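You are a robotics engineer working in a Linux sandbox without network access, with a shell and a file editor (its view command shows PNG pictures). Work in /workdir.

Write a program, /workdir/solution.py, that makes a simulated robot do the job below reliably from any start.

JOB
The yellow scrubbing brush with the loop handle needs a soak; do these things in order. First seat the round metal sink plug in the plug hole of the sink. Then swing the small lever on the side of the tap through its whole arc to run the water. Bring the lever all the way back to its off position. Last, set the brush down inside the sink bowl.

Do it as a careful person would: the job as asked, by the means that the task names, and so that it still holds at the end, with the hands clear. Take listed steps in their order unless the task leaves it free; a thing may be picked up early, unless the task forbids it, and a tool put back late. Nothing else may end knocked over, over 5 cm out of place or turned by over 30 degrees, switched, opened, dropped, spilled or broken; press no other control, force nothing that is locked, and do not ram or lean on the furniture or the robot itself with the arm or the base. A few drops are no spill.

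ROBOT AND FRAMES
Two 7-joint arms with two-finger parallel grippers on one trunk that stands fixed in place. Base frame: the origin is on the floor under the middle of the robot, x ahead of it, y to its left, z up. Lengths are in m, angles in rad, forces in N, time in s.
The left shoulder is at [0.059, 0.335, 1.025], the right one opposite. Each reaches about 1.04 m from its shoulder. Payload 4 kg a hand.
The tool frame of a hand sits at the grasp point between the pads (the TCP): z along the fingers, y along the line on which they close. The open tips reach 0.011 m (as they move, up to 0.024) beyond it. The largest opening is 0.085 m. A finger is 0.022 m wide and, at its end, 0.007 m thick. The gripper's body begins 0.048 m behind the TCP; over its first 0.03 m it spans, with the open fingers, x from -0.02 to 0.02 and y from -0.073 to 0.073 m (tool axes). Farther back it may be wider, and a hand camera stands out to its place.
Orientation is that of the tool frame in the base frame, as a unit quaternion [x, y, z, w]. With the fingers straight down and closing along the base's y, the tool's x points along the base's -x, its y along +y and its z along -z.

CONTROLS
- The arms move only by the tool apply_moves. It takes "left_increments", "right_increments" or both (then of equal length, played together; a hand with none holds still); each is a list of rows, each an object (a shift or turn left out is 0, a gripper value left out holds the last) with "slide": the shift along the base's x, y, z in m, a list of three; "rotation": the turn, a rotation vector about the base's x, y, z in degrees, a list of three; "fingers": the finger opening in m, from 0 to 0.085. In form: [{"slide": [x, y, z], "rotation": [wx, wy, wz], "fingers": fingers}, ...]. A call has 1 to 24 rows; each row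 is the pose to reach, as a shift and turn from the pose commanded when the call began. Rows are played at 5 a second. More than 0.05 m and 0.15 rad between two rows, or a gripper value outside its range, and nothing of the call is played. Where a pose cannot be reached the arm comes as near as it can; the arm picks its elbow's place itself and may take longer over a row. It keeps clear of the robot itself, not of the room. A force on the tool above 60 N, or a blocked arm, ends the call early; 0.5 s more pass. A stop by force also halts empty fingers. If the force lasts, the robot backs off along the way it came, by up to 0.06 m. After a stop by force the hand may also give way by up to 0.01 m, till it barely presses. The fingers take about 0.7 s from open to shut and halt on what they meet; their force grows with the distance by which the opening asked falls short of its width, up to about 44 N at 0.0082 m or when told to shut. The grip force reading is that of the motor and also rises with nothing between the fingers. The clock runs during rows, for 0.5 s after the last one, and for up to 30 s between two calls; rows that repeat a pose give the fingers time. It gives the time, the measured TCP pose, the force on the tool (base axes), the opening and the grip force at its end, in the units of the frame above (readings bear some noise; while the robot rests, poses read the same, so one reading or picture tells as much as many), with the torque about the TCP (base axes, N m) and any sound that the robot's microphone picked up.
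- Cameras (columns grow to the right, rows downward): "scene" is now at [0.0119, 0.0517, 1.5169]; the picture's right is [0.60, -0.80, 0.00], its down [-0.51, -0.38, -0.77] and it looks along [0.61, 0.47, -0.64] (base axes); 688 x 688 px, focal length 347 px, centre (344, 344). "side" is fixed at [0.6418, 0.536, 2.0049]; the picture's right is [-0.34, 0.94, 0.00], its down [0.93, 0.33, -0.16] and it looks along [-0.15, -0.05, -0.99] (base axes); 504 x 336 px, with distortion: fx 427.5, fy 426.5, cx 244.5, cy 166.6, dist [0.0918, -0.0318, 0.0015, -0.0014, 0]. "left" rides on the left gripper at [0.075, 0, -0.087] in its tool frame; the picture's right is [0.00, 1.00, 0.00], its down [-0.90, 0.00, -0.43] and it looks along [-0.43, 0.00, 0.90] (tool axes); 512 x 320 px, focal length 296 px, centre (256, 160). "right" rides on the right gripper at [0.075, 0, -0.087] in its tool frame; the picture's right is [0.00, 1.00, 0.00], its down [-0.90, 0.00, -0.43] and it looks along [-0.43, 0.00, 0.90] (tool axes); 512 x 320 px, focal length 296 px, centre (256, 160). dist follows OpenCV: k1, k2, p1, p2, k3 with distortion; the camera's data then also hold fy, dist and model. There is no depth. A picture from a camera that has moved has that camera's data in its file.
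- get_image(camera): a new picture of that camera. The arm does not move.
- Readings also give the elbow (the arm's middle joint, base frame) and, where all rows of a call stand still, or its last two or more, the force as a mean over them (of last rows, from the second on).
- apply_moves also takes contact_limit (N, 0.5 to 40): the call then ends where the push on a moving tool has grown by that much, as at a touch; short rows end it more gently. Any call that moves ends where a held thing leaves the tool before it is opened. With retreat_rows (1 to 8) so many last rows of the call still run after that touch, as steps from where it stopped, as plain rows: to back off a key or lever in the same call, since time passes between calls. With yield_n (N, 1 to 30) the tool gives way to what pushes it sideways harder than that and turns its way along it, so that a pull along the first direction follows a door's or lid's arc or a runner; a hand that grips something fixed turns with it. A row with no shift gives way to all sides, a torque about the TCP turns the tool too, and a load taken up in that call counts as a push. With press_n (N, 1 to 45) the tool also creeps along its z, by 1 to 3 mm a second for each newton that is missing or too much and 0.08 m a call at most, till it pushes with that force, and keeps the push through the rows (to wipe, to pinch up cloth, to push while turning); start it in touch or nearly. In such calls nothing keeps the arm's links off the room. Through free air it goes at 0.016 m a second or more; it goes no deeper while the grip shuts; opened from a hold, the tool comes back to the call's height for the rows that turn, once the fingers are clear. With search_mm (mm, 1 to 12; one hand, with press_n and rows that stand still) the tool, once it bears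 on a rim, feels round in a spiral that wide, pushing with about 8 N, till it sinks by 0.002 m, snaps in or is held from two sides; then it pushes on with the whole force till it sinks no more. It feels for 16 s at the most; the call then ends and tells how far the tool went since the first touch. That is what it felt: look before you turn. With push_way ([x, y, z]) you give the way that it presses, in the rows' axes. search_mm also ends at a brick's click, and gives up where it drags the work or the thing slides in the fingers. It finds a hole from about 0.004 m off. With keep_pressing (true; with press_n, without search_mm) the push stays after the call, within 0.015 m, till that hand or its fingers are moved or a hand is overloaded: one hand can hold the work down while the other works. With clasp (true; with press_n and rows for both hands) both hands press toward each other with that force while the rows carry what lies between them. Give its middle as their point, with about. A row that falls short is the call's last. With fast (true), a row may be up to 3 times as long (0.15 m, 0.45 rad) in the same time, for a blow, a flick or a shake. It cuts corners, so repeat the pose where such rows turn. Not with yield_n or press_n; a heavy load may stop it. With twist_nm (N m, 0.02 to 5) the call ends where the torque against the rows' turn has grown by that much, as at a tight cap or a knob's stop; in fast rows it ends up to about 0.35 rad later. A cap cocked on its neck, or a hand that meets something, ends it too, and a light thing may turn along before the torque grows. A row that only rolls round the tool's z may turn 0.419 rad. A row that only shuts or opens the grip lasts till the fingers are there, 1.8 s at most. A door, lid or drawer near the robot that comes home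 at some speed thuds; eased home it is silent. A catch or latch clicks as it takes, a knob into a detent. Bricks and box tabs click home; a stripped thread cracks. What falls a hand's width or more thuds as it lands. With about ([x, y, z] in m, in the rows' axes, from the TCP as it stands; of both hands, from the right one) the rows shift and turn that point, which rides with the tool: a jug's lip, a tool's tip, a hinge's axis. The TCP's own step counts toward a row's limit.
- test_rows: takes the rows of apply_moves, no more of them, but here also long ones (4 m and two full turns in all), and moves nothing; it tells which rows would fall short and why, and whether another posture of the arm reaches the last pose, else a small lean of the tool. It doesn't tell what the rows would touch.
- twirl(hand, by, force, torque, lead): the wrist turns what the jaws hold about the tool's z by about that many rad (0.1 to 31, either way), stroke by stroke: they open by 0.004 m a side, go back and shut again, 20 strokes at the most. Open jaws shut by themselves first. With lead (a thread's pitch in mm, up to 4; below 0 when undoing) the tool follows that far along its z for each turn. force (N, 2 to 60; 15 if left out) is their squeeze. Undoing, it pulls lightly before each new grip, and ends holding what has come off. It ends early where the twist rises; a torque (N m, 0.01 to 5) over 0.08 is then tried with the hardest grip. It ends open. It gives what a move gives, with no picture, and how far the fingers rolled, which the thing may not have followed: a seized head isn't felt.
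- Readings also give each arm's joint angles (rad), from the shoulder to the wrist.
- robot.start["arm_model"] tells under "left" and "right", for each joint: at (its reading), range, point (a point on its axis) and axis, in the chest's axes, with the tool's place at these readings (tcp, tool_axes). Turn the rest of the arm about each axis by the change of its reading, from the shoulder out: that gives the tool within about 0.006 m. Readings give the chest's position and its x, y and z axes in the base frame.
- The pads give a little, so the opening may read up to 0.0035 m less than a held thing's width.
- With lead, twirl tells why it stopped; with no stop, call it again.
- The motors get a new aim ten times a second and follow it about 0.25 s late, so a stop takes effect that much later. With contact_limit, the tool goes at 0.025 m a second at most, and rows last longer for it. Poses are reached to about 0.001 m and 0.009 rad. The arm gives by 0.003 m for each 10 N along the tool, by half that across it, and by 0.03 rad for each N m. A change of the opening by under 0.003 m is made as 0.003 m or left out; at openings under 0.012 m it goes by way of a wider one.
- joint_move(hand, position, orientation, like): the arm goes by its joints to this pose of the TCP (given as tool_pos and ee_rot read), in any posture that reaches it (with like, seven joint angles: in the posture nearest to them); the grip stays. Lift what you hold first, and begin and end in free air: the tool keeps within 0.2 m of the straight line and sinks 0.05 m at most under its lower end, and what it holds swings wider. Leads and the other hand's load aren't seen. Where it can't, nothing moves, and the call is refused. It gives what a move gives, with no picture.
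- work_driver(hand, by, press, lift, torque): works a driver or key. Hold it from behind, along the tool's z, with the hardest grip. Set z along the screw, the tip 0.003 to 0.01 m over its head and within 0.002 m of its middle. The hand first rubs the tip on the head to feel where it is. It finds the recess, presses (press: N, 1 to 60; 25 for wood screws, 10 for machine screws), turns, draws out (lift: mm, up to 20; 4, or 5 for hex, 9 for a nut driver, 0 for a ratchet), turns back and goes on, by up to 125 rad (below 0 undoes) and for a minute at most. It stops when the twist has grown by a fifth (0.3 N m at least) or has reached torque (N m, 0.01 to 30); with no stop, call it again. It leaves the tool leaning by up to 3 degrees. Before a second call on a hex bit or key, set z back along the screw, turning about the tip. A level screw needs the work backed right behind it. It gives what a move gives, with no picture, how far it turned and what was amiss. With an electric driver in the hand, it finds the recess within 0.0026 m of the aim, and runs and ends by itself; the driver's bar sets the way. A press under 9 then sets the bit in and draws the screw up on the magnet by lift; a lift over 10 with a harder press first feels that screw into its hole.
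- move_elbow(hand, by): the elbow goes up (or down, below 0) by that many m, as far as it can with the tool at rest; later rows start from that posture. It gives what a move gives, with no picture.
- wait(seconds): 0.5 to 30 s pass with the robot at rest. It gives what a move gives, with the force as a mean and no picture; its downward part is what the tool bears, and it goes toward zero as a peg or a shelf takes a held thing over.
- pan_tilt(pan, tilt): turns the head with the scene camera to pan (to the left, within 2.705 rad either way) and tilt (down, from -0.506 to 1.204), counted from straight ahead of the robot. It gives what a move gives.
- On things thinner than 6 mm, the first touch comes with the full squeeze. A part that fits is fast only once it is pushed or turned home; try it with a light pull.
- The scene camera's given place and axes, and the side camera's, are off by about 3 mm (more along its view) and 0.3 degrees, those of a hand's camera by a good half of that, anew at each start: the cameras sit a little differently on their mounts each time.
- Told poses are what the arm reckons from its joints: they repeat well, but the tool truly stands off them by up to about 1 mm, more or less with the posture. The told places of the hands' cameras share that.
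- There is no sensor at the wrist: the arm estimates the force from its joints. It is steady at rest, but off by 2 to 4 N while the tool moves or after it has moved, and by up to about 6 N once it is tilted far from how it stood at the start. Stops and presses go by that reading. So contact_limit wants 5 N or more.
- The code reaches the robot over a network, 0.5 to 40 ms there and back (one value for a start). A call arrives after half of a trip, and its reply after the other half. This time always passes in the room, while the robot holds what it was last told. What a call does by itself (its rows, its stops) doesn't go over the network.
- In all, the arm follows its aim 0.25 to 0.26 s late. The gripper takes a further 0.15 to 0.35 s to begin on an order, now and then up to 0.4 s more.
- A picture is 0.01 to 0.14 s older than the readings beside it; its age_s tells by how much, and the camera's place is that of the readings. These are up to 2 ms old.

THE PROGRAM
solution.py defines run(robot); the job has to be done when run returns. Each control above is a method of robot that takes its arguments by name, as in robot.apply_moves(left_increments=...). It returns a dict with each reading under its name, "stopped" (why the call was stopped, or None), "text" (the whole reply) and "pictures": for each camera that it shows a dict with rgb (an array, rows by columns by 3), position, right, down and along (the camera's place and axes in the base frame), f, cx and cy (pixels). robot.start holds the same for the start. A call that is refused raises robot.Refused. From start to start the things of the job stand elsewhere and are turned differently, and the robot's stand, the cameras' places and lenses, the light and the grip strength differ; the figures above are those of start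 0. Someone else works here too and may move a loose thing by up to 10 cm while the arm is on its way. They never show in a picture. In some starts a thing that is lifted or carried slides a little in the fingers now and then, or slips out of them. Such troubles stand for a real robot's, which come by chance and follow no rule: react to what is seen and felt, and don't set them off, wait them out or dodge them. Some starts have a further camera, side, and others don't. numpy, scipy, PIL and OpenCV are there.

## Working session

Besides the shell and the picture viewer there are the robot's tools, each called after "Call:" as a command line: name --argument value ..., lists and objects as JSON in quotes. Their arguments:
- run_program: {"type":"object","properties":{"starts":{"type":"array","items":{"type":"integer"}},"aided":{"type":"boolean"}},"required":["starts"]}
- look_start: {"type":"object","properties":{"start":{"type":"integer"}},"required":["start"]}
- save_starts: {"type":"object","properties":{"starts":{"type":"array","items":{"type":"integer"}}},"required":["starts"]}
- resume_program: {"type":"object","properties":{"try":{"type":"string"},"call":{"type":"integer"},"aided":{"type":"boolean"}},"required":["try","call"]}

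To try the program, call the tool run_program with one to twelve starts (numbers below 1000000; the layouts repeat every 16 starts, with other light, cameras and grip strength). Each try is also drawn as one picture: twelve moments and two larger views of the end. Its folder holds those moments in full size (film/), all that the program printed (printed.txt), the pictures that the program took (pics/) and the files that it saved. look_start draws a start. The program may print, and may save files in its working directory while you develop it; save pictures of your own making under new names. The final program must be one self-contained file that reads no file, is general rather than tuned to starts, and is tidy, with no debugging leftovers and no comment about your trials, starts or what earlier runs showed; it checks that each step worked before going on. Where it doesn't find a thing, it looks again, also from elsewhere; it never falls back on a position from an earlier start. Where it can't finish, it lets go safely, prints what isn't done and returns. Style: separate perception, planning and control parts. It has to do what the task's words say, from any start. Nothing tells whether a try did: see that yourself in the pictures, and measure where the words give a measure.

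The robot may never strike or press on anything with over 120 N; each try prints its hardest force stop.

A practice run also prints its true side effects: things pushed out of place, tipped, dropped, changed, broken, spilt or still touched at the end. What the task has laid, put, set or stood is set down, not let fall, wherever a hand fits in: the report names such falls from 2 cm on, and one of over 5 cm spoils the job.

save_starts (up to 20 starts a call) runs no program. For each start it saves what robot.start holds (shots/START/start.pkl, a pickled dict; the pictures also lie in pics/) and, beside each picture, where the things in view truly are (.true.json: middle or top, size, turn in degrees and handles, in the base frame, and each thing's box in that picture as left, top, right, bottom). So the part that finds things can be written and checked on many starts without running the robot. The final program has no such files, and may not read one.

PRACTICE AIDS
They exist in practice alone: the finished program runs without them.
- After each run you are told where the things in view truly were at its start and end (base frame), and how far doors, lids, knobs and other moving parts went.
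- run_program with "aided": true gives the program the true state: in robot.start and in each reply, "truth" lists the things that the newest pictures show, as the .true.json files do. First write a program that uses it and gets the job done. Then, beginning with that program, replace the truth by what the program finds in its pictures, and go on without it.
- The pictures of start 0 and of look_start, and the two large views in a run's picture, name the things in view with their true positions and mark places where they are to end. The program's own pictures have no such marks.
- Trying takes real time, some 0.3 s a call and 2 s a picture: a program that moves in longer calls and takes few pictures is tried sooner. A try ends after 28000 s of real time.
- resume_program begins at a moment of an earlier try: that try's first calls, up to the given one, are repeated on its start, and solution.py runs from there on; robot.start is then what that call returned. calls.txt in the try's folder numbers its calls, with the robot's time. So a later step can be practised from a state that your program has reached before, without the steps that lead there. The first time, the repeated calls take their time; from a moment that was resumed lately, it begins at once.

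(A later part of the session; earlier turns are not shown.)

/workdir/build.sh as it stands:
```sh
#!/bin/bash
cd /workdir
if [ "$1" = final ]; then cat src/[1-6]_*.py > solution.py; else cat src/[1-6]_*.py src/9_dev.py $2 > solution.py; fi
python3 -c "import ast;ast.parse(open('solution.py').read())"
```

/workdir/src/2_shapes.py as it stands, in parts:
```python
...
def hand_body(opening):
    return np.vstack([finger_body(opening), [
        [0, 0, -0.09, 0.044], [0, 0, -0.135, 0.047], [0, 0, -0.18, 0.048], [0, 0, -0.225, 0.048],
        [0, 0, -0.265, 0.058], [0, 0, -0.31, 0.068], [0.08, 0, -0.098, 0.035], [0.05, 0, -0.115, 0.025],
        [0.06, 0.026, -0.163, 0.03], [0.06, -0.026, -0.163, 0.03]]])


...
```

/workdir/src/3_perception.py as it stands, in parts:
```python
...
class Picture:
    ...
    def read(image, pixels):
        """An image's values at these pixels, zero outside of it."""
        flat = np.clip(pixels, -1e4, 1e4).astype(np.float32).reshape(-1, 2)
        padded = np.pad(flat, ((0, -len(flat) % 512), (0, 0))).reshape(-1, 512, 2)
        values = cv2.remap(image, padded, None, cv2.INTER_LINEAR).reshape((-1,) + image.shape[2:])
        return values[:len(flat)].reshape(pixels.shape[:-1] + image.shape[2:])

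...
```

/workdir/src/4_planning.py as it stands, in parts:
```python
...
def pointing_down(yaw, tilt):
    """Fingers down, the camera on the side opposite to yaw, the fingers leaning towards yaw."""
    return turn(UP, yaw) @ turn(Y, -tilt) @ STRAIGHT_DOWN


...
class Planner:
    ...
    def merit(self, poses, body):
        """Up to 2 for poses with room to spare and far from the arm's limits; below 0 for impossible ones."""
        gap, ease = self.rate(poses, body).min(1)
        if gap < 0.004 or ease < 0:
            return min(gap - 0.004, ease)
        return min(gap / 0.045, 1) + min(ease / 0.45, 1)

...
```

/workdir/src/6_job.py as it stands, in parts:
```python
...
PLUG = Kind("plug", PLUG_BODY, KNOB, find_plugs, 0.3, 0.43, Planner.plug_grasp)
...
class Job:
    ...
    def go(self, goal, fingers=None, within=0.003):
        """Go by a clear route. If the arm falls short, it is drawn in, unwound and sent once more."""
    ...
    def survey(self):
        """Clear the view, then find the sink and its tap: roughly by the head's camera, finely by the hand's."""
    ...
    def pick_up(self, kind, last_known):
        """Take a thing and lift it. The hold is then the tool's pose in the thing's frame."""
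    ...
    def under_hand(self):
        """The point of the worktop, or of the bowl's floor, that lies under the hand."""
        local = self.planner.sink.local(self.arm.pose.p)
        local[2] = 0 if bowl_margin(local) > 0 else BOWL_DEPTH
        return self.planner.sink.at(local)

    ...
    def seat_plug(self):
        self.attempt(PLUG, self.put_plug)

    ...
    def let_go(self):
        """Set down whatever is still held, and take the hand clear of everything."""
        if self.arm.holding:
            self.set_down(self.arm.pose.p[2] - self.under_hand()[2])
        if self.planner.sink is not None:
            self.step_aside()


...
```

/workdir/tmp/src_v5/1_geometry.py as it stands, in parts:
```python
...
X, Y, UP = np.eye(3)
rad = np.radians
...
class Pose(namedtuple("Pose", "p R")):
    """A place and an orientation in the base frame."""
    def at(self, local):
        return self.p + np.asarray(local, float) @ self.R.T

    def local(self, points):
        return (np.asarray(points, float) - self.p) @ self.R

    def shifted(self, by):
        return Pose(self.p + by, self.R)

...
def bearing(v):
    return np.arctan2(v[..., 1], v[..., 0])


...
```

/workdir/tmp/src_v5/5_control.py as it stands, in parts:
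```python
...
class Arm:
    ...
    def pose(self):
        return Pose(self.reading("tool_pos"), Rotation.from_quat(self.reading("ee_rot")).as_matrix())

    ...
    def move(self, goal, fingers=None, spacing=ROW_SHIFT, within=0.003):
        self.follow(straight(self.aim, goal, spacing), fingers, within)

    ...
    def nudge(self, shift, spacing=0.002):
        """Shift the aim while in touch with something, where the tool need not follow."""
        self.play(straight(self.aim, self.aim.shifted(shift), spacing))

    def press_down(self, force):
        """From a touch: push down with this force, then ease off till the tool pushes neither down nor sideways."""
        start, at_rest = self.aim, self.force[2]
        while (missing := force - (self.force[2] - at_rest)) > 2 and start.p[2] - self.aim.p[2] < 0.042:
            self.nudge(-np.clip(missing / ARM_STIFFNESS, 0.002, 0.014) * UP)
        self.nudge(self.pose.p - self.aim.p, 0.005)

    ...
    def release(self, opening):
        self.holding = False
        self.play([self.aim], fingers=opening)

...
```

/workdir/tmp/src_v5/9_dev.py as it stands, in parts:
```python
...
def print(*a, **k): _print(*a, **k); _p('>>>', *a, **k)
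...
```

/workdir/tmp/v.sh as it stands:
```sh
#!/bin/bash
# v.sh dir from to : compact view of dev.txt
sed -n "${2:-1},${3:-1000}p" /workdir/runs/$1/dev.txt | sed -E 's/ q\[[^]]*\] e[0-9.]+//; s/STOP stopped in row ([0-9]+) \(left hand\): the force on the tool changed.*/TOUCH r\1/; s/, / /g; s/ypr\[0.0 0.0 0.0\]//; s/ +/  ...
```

Call:
resume_program --try "030_start218" --call 24 --aided true

```text
start 218: the program ran to its end; ended at 187 s after 88 calls; force stops 0; side effects: none; picture: runs/031_start218/film.png
truly, at the start (base frame, m): plug middle [0.56, 0.406, 0.923], turned -111.0 degrees; kitchen sink plug hole top [0.398, 0.766, 0.74], turned -45.0 degrees; tap lever middle [0.585, 0.869, 0.982], turned to -0.0 degrees (shut 0.0, open 40.0); scrubbing brush middle [0.694, 0.102, 0.952], turned -147.0 degrees; sink bowl inside top [0.377, 0.745, 0.74], turned -45.0 degrees; sponge middle [0.632, 0.313, 0.926]
truly, at the end (base frame, m): plug middle [0.399, 0.768, 0.753], turned 36.0 degrees; kitchen sink plug hole top [0.398, 0.766, 0.74], turned -45.0 degrees; tap lever middle [0.585, 0.869, 0.982], turned to -0.0 degrees (shut 0.0, open 40.0); scrubbing brush middle [0.694, 0.102, 0.952], turned -147.0 degrees; sink bowl inside top [0.377, 0.745, 0.74], turned -45.0 degrees; pump valve middle [0.364, -0.673, 0.99], turned to -0.0 degrees (shut 0.0, open 90.0); tap spout middle [0.51, 0.84, 1.182], turned to 20.0 degrees (shut 0.0, open 60.0)
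truly, parts that move: tap lever turns from 0 (shut) to 40 (open) degrees: -0 at the start, -0 to -0 on the way, -0 at the end; tap spout turns from 0 (shut) to 60 (open) degrees: 20 at the start, 20 to 20 on the way, 20 at the end; top drawer slides from 0 (shut) to 475 (open) mm: 0 at the start, 0 to 0 on the way, 0 at the end; second drawer slides from 0 (shut) to 475 (open) mm: 0 at the start, 0 to 0 on the way, 0 at the end; pump valve turns from 0 (shut) to 90 (open) degrees: -0 at the start, -0 to -0 on the way, -0 at the end
Trying the plug again; over the worktop, it slipped out of the fingers.
Trying the plug again; over the bowl, it was upside down and had to be turned.
The plug is pressed in 3.0 mm off centre and holds under a light pull.
```

```bash
cd /workdir; tmp/v.sh 031_start218 1 1000 170 | grep -v "find_drain.*m=0.00" | sed 's/<seat_plug//; s/find_plugs others [^=]*//; s/<put_plug//; s/<pick_up//' | grep -v " pic " | sed -n '6,75p'
```

```text
 [8] t45.7 travel<go<measure_sink [0.38 0.5813 1.0905] F[-1.7 0.8 -0.1] op0.0 
 = refine_sink [0.3966 0.7633 0.7417] ypr[-45.0 0.0 0.0] m=0.80 ERR [-1.4 -2.7 1.7] yaw -45.0 tilt None (0.6s)
 = find_plugs [0.6118 0.3925 0.9117] m=0.34 ERR [-4.2 -7.5 -1.8] yaw -84.0 tilt 139 (0.7s)
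 find_brushes others [0.92 0.86 0.49 0.49] = find_brushes [0.6855 0.103 0.9117] ypr[-147.1 0.0 0.0] m=0.92 ERR [-8.5 1.0 1.7] yaw -147.0 tilt 0 (0.5s)
 [11] t51.4 travel<go<step_aside [0.1073 0.677 1.2251] F[-2.4 1.5 -0.3] op0.0852 
 = find_plugs [0.6122 0.3924 0.9117] m=0.33 ERR [-3.8 -7.6 -1.8] yaw -84.0 tilt 139 (0.7s)
 [14] t57.1 travel<go<search [0.5039 0.4552 1.1057] F[-1.6 0.4 0.6] op0.0852 
 = find_plugs [0.6216 0.4048 0.9385] ypr[42.3 41.0 180.0] m=0.50 ERR [-1.0 -1.1 1.3] yaw -84.0 tilt 139 (3.6s)
 [17] t67.0 travel<go<approach_disc [0.5856 0.3721 0.9702] F[-2.8 1.9 -1.5] op0.0852 
 [18] t69.9 feel<approach_disc [0.6189 0.4027 0.9392] F[-1.1 -0.4 2.8] op0.0852 
 [19] t71.7 grip [0.6195 0.402 0.9401] F[0.8 -1.0 3.7] op0.0657 
 [20] t73.8 pick_up [0.6192 0.4022 0.9879] F[-1.6 2.6 -0.7] op0.0657 
 [21] t76.3 travel<go<carry [0.5679 0.3922 0.988] F[-3.2 2.4 -2.5] op0.0237 STOP stopped in row 6 (left hand): the held thing left the tool; the commanded pose is now the
>>> Trying the plug again; over the worktop it slipped out of the fingers.
 [22] t77.2 seat_plug [0.5557 0.3745 1.0091] F[-2.2 1.4 -0.2] op0.0 
 [23] t81.6 travel<go<search [0.4794 0.4812 1.1057] F[-0.5 1.5 0.1] op0.0852 
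 = find_plugs [0.6093 0.4056 0.9385] ypr[39.9 41.0 180.0] m=0.40 ERR [-1.5 -1.1 1.3] yaw -23.0 tilt 140 (3.2s)
 [26] t87.0 travel<go<search [0.501 0.4687 1.1324] F[-1.6 0.6 0.6] op0.0852 
 = find_plugs [0.6098 0.4055 0.9385] ypr[38.8 41.0 180.0] m=0.46 ERR [-1.1 -1.1 1.3] yaw -23.0 tilt 140 (3.2s)
 [29] t97.0 travel<go<approach_disc [0.575 0.3785 0.974] F[-0.4 3.2 -1.5] op0.0852 
 [30] t100.0 feel<approach_disc [0.6075 0.4041 0.9404] F[-2.9 1.4 2.7] op0.0855 
 [31] t101.6 grip [0.6079 0.4031 0.9417] F[-2.2 0.5 4.0] op0.0672 
 [32] t103.0 pick_up [0.6077 0.404 0.9888] F[-0.9 2.4 0.2] op0.0672 
 [33] t108.9 travel<go<carry [0.4634 0.5054 0.9886] F[-2.2 -0.1 0.4] op0.0672 
 [34] t113.6 travel<go<carry [0.4862 0.7296 0.8121] F[-1.7 1.8 -0.6] op0.0672 
 [35] t117.4 feel<set_down [0.4858 0.7305 0.7734] F[-2.1 1.5 -0.1] op0.0672 TOUCH r16
 [36] t118.5 nudge<press_down<set_down [0.4857 0.7306 0.7732] F[-5.6 0.6 9.7] op0.0672 
 [37] t119.4 nudge<press_down<set_down [0.4856 0.7309 0.7733] F[-1.0 0.8 0.2] op0.0672 
 [38] t120.5 release<set_down [0.4855 0.7312 0.7735] F[-1.9 0.7 -0.4] op0.0852 
 [39] t121.6 set_down [0.4529 0.7388 0.8231] F[-2.4 3.4 -1.8] op0.0852 
>>> Trying the plug again; over the bowl it was upside down and had to be turned.
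 [40] t123.4 seat_plug [0.4374 0.7429 0.8478] F[-0.4 1.2 -0.1] op0.0852 
 [41] t125.8 travel<go<search [0.3645 0.8278 0.9351] F[0.6 1.0 -0.8] op0.0852 
 = find_drain [0.3972 0.766 0.7417] ypr[-45.0 0.0 0.0] m=0.85 ERR [-0.8 0.0 1.7] yaw -45.0 tilt None (0.1s)
 = find_plugs [0.4723 0.7348 0.7417] m=0.42 ERR [0.3 -0.2 2.2] yaw 38.0 tilt 0 (3.5s)
 [44] t131.0 travel<go<search [0.384 0.824 0.9355] F[-0.8 0.3 0.4] op0.0852 
 = find_drain [0.397 0.7659 0.7417] ypr[-45.0 0.0 0.0] m=0.91 ERR [-1.0 -0.1 1.7] yaw -45.0 tilt None (0.1s)
 = find_plugs [0.4718 0.7347 0.7417] m=0.51 ERR [-0.2 -0.3 2.2] yaw 38.0 tilt 0 (0.4s)
 [47] t134.8 travel<go<approach [0.3956 0.7357 0.8842] F[-1.3 0.9 0.6] op0.0852 
 = find_drain [0.3965 0.7644 0.7417] ypr[-45.0 0.0 0.0] m=1.01 ERR [-1.5 -1.6 1.7] yaw -45.0 tilt None (0.1s)
 = find_plugs [0.4711 0.7338 0.7417] m=0.74 ERR [-0.9 -1.2 2.2] yaw 38.0 tilt 0 (0.3s)
 [50] t137.5 approach [0.4454 0.7341 0.8285] F[-0.6 0.8 0.1] op0.0452 
 = find_drain [0.3964 0.764 0.7417] ypr[-45.0 0.0 0.0] m=1.00 ERR [-1.6 -2.0 1.7] yaw -45.0 tilt None (0.1s)
 = find_plugs [0.4704 0.7337 0.7417] m=0.71 ERR [-1.6 -1.3 2.2] yaw 38.0 tilt 0 (0.3s)
 [53] t139.5 approach [0.4438 0.7344 0.8284] F[-0.5 1.8 0.1] op0.0452 
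 [54] t142.4 feel<approach [0.465 0.7338 0.7776] F[-1.0 1.7 1.0] op0.0452 
 [57] t145.3 grip [0.465 0.7342 0.7777] F[-1.1 1.2 1.5] op0.02 
 [58] t146.8 pick_up [0.4652 0.7342 0.8282] F[0.2 -0.1 -0.1] op0.02 
 [59] t148.1 travel<go<carry [0.3857 0.7629 0.8878] F[-0.7 2.6 0.5] op0.02 
 = find_drain [0.3962 0.7646 0.7417] ypr[-45.0 0.0 0.0] m=0.98 ERR [-1.8 -1.4 1.7] yaw -45.0 tilt None (0.1s)
 = track_plug [0.3908 0.762 0.8438] ypr[0.9 0.1 0.1] m=0.63 ERR [-2.2 -1.1 1.3] yaw 36.0 tilt 1 (0.1s)
 [62] t150.5 lower_plug [0.3914 0.7658 0.8345] F[-0.2 1.0 -1.3] op0.02 
 = track_plug [0.3973 0.7647 0.7899] ypr[0.9 0.1 0.1] m=0.53 ERR [-0.7 -1.3 0.4] yaw 36.0 tilt 1 (0.1s)
 [65] t152.5 lower_plug [0.3909 0.7665 0.7994] F[-1.3 2.4 0.7] op0.02 
 [66] t153.2 nudge [0.39 0.7657 0.8004] F[-1.2 2.2 0.4] op0.02 
 [67] t156.6 feel [0.3906 0.7657 0.7854] F[-1.0 2.4 -0.7] op0.02 TOUCH r14
 [68] t158.7 nudge<press_down<press_plug_home [0.3906 0.7657 0.7849] F[-4.7 -2.5 22.1] op0.02 
 [69] t160.3 nudge<press_down<press_plug_home [0.3913 0.7659 0.777] F[-5.0 -1.7 26.6] op0.02 
 [70] t161.8 nudge<press_down<press_plug_home [0.3917 0.766 0.7734] F[-6.5 -3.5 33.4] op0.0196 
 [71] t163.0 nudge<press_down<press_plug_home [0.3917 0.766 0.7733] F[-8.2 -5.6 42.0] op0.0196 
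 [72] t164.7 nudge<press_down<press_plug_home [0.3919 0.766 0.7733] F[-2.5 3.6 -0.9] op0.0196 
 [73] t165.6 nudge<resists_pull<press_plug_home [0.3915 0.7659 0.7751] F[-2.0 2.2 -5.9] op0.0196 
 [74] t166.5 nudge<resists_pull<press_plug_home [0.3922 0.7666 0.7752] F[-0.6 2.3 1.8] op0.0196 
 [75] t168.6 nudge<press_down<press_plug_home [0.3924 0.7668 0.7732] F[-5.0 -2.0 21.6] op0.0196 
 [76] t170.7 nudge<press_down<press_plug_home [0.3923 0.7668 0.7731] F[-10.3 -8.3 45.7] op0.0196 
 [77] t171.6 nudge<press_down<press_plug_home [0.3923 0.7668 0.7731] F[-11.4 -9.7 50.8] op0.0196 
 [78] t173.5 nudge<press_down<press_plug_home [0.3925 0.7668 0.7732] F[-1.4 2.1 0.0] op0.0196 
 [79] t174.4 nudge<resists_pull<press_plug_home [0.3925 0.7666 0.7736] F[-1.3 3.0 -6.2] op0.0196 
 [80] t175.3 nudge<resists_pull<press_plug_home [0.3934 0.7675 0.775] F[-1.4 2.7 2.2] op0.0196 
 [81] t177.4 nudge<press_down<press_plug_home [0.3934 0.7678 0.7731] F[-4.7 -2.0 23.6] op0.0196 
```

```bash
cd /workdir && python3 - <<'EOF'
def swap(p, old, new):
    s=open(p).read(); assert s.count(old)==1,(p,old); open(p,'w').write(s.replace(old,new))
swap('src/5_control.py','''then ease off till the tool pushes neither down nor sideways."""''','''then ease off, also half of the sideways strain."""''')
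swap('src/5_control.py','''self.nudge(self.pose.p - self.aim.p, 0.005)''','''self.nudge((self.pose.p - self.aim.p) * [0.5, 0.5, 1], 0.005)''')
EOF
cat > tmp/flip.py <<'EOF'

# ---- DEV experiment: overturn the plug on purpose, then seat it
def run(robot):
    job = Job(robot); P = job.planner
    rng = np.random.default_rng(int(abs(robot.start['left_tool_pos'][0]) * 1e4))
    job.survey(); job.pick_up(PLUG, None)
    bowl = rng.random() < 0.35
    spot = P.sink.at([rng.uniform(-.1, .0), rng.uniform(-.12, -.05), .24] if bowl else [rng.uniform(.31, .36), rng.uniform(-.2, -.08), .245])
    for _ in range(30):
        goal = Pose(spot, pointing_down(bearing(spot - job.arm.shoulder) + np.pi + rng.uniform(-1.5, 1.5), rad(-88)))
        if P.merit([goal], hand_body(.02)) > 0.3: break
    job.go(goal); job.arm.release(.085); job.arm.move(job.arm.aim.shifted(.06 * UP))
    print('dropped', 'bowl' if bowl else 'top')
    if not bowl and rng.random() < 0.6:
        real, n = disc_pose, [0]
        def limited(plug, lean, side): return real(plug, min(lean, 0) - 1e-3 * lean if P.sink.local(plug.p)[2] > .1 else lean, side)
        globals()['disc_pose'] = limited; print('lean limited')
    pick = job.pick_up
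    job.pick_up = lambda kind, last: pick(kind, job.under_hand() if last is None else last)
    try: job.seat_plug()
    except Trouble as t: print('FAILED', t)
    job.let_go()
EOF
./build.sh dev tmp/flip.py
```

```text
(no output)
```

Call:
run_program --starts '[1,3,5,8,12]' --aided true

```text
start 1: the program ran to its end; ended at 100 s after 70 calls; force stops 0; side effects: none; picture: runs/032_start1/film.png
truly, at the start (base frame, m): plug middle [0.444, 0.277, 0.923], turned 31.0 degrees; kitchen sink plug hole top [0.398, 0.766, 0.74], turned -45.0 degrees; tap lever middle [0.585, 0.869, 0.982], turned to -0.0 degrees (shut 0.0, open 40.0); scrubbing brush middle [0.589, 0.181, 0.952], turned -70.0 degrees; sink bowl inside top [0.377, 0.745, 0.74], turned -45.0 degrees; tap spout middle [0.51, 0.84, 1.182], turned to 20.0 degrees (shut 0.0, open 60.0); sponge middle [0.683, 0.262, 0.926]
truly, at the end (base frame, m): plug middle [0.398, 0.766, 0.754], turned 48.0 degrees; kitchen sink plug hole top [0.398, 0.766, 0.74], turned -45.0 degrees; tap lever middle [0.585, 0.869, 0.982], turned to -0.0 degrees (shut 0.0, open 40.0); scrubbing brush middle [0.589, 0.181, 0.952], turned -70.0 degrees; sink bowl inside top [0.377, 0.745, 0.74], turned -45.0 degrees; pump valve middle [0.364, -0.673, 0.99], turned to -0.0 degrees (shut 0.0, open 90.0); tap spout middle [0.51, 0.84, 1.182], turned to 20.0 degrees (shut 0.0, open 60.0)
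truly, parts that move: tap lever turns from 0 (shut) to 40 (open) degrees: -0 at the start, -0 to -0 on the way, -0 at the end; tap spout turns from 0 (shut) to 60 (open) degrees: 20 at the start, 20 to 20 on the way, 20 at the end; top drawer slides from 0 (shut) to 475 (open) mm: 0 at the start, 0 to 0 on the way, 0 at the end; left sink cupboard door turns from 0 (shut) to 94 (open) degrees: 0 at the start, 0 to 0 on the way, 0 at the end; pump valve turns from 0 (shut) to 90 (open) degrees: -0 at the start, -0 to -0 on the way, -0 at the end
dropped bowl
The plug is pressed in 0.7 mm off centre and holds under a light pull.

start 3: the program ran to its end; ended at 125 s after 88 calls; force stops 0; side effects: sink sink drain1 plug was dropped, not set down; picture: runs/032_start3/film.png
truly, at the start (base frame, m): plug middle [0.501, 0.477, 0.923], turned -120.0 degrees; kitchen sink plug hole top [0.363, 0.801, 0.74], turned -45.0 degrees; tap lever middle [0.55, 0.904, 0.982], turned to -0.0 degrees (shut 0.0, open 40.0); scrubbing brush middle [0.54, 0.242, 0.952], turned -21.0 degrees; sink bowl inside top [0.342, 0.78, 0.74], turned -45.0 degrees; sponge middle [0.653, 0.354, 0.926]
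truly, at the end (base frame, m): plug middle [0.363, 0.803, 0.753], turned -159.0 degrees; kitchen sink plug hole top [0.363, 0.801, 0.74], turned -45.0 degrees; tap lever middle [0.55, 0.904, 0.982], turned to -0.0 degrees (shut 0.0, open 40.0); scrubbing brush middle [0.54, 0.242, 0.952], turned -21.0 degrees; sink bowl inside top [0.342, 0.78, 0.74], turned -45.0 degrees; pump valve middle [0.329, -0.637, 0.99], turned to -0.0 degrees (shut 0.0, open 90.0); tap spout middle [0.475, 0.876, 1.182], turned to 20.0 degrees (shut 0.0, open 60.0)
truly, parts that move: tap lever turns from 0 (shut) to 40 (open) degrees: -0 at the start, -0 to -0 on the way, -0 at the end; tap spout turns from 0 (shut) to 60 (open) degrees: 20 at the start, 20 to 20 on the way, 20 at the end; left sink cupboard door turns from 0 (shut) to 94 (open) degrees: 0 at the start, 0 to 0 on the way, 0 at the end; pump valve turns from 0 (shut) to 90 (open) degrees: -0 at the start, -0 to -0 on the way, -0 at the end
dropped bowl
Trying the plug again; over the bowl, it slipped out of the fingers.
The plug is pressed in 1.6 mm off centre and holds under a light pull.

start 5: the program ran to its end; ended at 118 s after 68 calls; force stops 0; side effects: none; picture: runs/032_start5/film.png
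truly, at the start (base frame, m): plug middle [0.602, 0.448, 0.923], turned -87.0 degrees; kitchen sink plug hole top [0.398, 0.766, 0.74], turned -45.0 degrees; tap lever middle [0.585, 0.869, 0.982], turned to -0.0 degrees (shut 0.0, open 40.0); scrubbing brush middle [0.45, 0.283, 0.952], turned 117.0 degrees; sink bowl inside top [0.377, 0.745, 0.74], turned -45.0 degrees; tap spout middle [0.51, 0.84, 1.182], turned to 20.0 degrees (shut 0.0, open 60.0); sponge middle [0.689, 0.319, 0.926]
truly, at the end (base frame, m): plug middle [0.398, 0.767, 0.753], turned 166.0 degrees; kitchen sink plug hole top [0.398, 0.766, 0.74], turned -45.0 degrees; tap lever middle [0.585, 0.869, 0.982], turned to -0.0 degrees (shut 0.0, open 40.0); scrubbing brush middle [0.45, 0.283, 0.952], turned 117.0 degrees; sink bowl inside top [0.377, 0.745, 0.74], turned -45.0 degrees; pump valve middle [0.364, -0.673, 0.99], turned to -0.0 degrees (shut 0.0, open 90.0); tap spout middle [0.51, 0.84, 1.182], turned to 20.0 degrees (shut 0.0, open 60.0)
truly, parts that move: tap lever turns from 0 (shut) to 40 (open) degrees: -0 at the start, -0 to -0 on the way, -0 at the end; tap spout turns from 0 (shut) to 60 (open) degrees: 20 at the start, 20 to 20 on the way, 20 at the end; top drawer slides from 0 (shut) to 475 (open) mm: 0 at the start, 0 to 0 on the way, 0 at the end; second drawer slides from 0 (shut) to 475 (open) mm: 0 at the start, 0 to 0 on the way, 0 at the end; pump valve turns from 0 (shut) to 90 (open) degrees: -0 at the start, -0 to -0 on the way, -0 at the end
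dropped top
The plug is pressed in 1.3 mm off centre and holds under a light pull.

start 8: the program crashed; ended at 47 s after 25 calls; force stops 0; side effects: sink sink drain1 plug tipped; sink sink drain1 plug is still touched; picture: runs/032_start8/film.png
truly, at the start (base frame, m): plug middle [0.699, 0.457, 0.923], turned 80.0 degrees; kitchen sink plug hole top [0.398, 0.766, 0.74], turned -45.0 degrees; tap lever middle [0.585, 0.869, 0.982], turned to -0.0 degrees (shut 0.0, open 40.0); scrubbing brush middle [0.698, 0.123, 0.952], turned 95.0 degrees; sink bowl inside top [0.377, 0.745, 0.74], turned -45.0 degrees; sponge middle [0.684, 0.313, 0.926]
truly, at the end (base frame, m): plug middle [0.491, 0.334, 1.098], turned -158.0 degrees; kitchen sink plug hole top [0.398, 0.766, 0.74], turned -45.0 degrees; tap lever middle [0.585, 0.869, 0.982], turned to -0.0 degrees (shut 0.0, open 40.0); scrubbing brush middle [0.698, 0.123, 0.952], turned 95.0 degrees; sink bowl inside top [0.377, 0.745, 0.74], turned -45.0 degrees; sponge middle [0.684, 0.313, 0.926]; pump valve middle [0.364, -0.673, 0.99], turned to -0.0 degrees (shut 0.0, open 90.0)
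truly, parts that move: tap lever turns from 0 (shut) to 40 (open) degrees: -0 at the start, -0 to -0 on the way, -0 at the end; tap spout turns from 0 (shut) to 60 (open) degrees: 20 at the start, 20 to 20 on the way, 20 at the end; top drawer slides from 0 (shut) to 475 (open) mm: 0 at the start, 0 to 0 on the way, 0 at the end; second drawer slides from 0 (shut) to 475 (open) mm: 0 at the start, 0 to 0 on the way, 0 at the end; pump valve turns from 0 (shut) to 90 (open) degrees: -0 at the start, -0 to -0 on the way, -0 at the end
Traceback (most recent call last):
  File "solution.py", line 1647, in run
    job.go(goal); job.arm.release(.085); job.arm.move(job.arm.aim.shifted(.06 * UP))
    ~~~~~~^^^^^^
  File "solution.py", line 1225, in go
    self.travel(goal, fingers, within)
    ~~~~~~~~~~~^^^^^^^^^^^^^^^^^^^^^^^
  File "solution.py", line 1220, in travel
    self.arm.follow(self.planner.route(self.arm.aim, goal, body, self.arm.holding), fingers, within)
    ~~~~~~~~~~~~~~~^^^^^^^^^^^^^^^^^^^^^^^^^^^^^^^^^^^^^^^^^^^^^^^^^^^^^^^^^^^^^^^^^^^^^^^^^^^^^^^^^
  File "solution.py", line 1102, in follow
    self.play(poses, fingers)
    ~~~~~~~~~^^^^^^^^^^^^^^^^
  File "solution.py", line 1093, in play
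    raise Trouble(stopped)
<run_path>.Trouble: stopped in row 17 (left hand): the arm was blocked (upper arm on something outside); the commanded pose is now the measured one

start 12: the program crashed; ended at 48 s after 25 calls; force stops 0; side effects: sink sink drain1 plug tipped; sink sink drain1 plug is still touched; picture: runs/032_start12/film.png
truly, at the start (base frame, m): plug middle [0.433, 0.332, 0.923], turned -117.0 degrees; kitchen sink plug hole top [0.398, 0.766, 0.74], turned -45.0 degrees; tap lever middle [0.585, 0.869, 0.982], turned to -0.0 degrees (shut 0.0, open 40.0); scrubbing brush middle [0.557, 0.16, 0.952], turned -42.0 degrees; sink bowl inside top [0.377, 0.745, 0.74], turned -45.0 degrees; tap spout middle [0.51, 0.84, 1.182], turned to 20.0 degrees (shut 0.0, open 60.0); sponge middle [0.685, 0.26, 0.926]
truly, at the end (base frame, m): plug middle [0.485, 0.34, 1.062], turned 15.0 degrees; kitchen sink plug hole top [0.398, 0.766, 0.74], turned -45.0 degrees; tap lever middle [0.585, 0.869, 0.982], turned to -0.0 degrees (shut 0.0, open 40.0); scrubbing brush middle [0.557, 0.16, 0.952], turned -42.0 degrees; sink bowl inside top [0.377, 0.745, 0.74], turned -45.0 degrees; sponge middle [0.685, 0.26, 0.926]; pump valve middle [0.364, -0.673, 0.99], turned to -0.0 degrees (shut 0.0, open 90.0)
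truly, parts that move: tap lever turns from 0 (shut) to 40 (open) degrees: -0 at the start, -0 to -0 on the way, -0 at the end; tap spout turns from 0 (shut) to 60 (open) degrees: 20 at the start, 20 to 20 on the way, 20 at the end; pump valve turns from 0 (shut) to 90 (open) degrees: -0 at the start, -0 to -0 on the way, -0 at the end
Traceback (most recent call last):
  File "solution.py", line 1647, in run
    job.go(goal); job.arm.release(.085); job.arm.move(job.arm.aim.shifted(.06 * UP))
    ~~~~~~^^^^^^
  File "solution.py", line 1225, in go
    self.travel(goal, fingers, within)
    ~~~~~~~~~~~^^^^^^^^^^^^^^^^^^^^^^^
  File "solution.py", line 1220, in travel
    self.arm.follow(self.planner.route(self.arm.aim, goal, body, self.arm.holding), fingers, within)
    ~~~~~~~~~~~~~~~^^^^^^^^^^^^^^^^^^^^^^^^^^^^^^^^^^^^^^^^^^^^^^^^^^^^^^^^^^^^^^^^^^^^^^^^^^^^^^^^^
  File "solution.py", line 1102, in follow
    self.play(poses, fingers)
    ~~~~~~~~~^^^^^^^^^^^^^^^^
  File "solution.py", line 1093, in play
    raise Trouble(stopped)
<run_path>.Trouble: stopped in row 17 (left hand): the arm was blocked (upper arm on something outside); the commanded pose is now the measured one
```

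```bash
cd /workdir && cat build.sh && wc -l src/*
```

```text
#!/bin/bash
cd /workdir
if [ "$1" = final ]; then cat src/[1-6]_*.py > solution.py; else cat src/[1-6]_*.py src/9_dev.py $2 > solution.py; fi
python3 -c "import ast;ast.parse(open('solution.py').read())"
  118 src/1_geometry.py
  139 src/2_shapes.py
  411 src/3_perception.py
  339 src/4_planning.py
  178 src/5_control.py
  402 src/6_job.py
   48 src/9_dev.py
 1635 total
```

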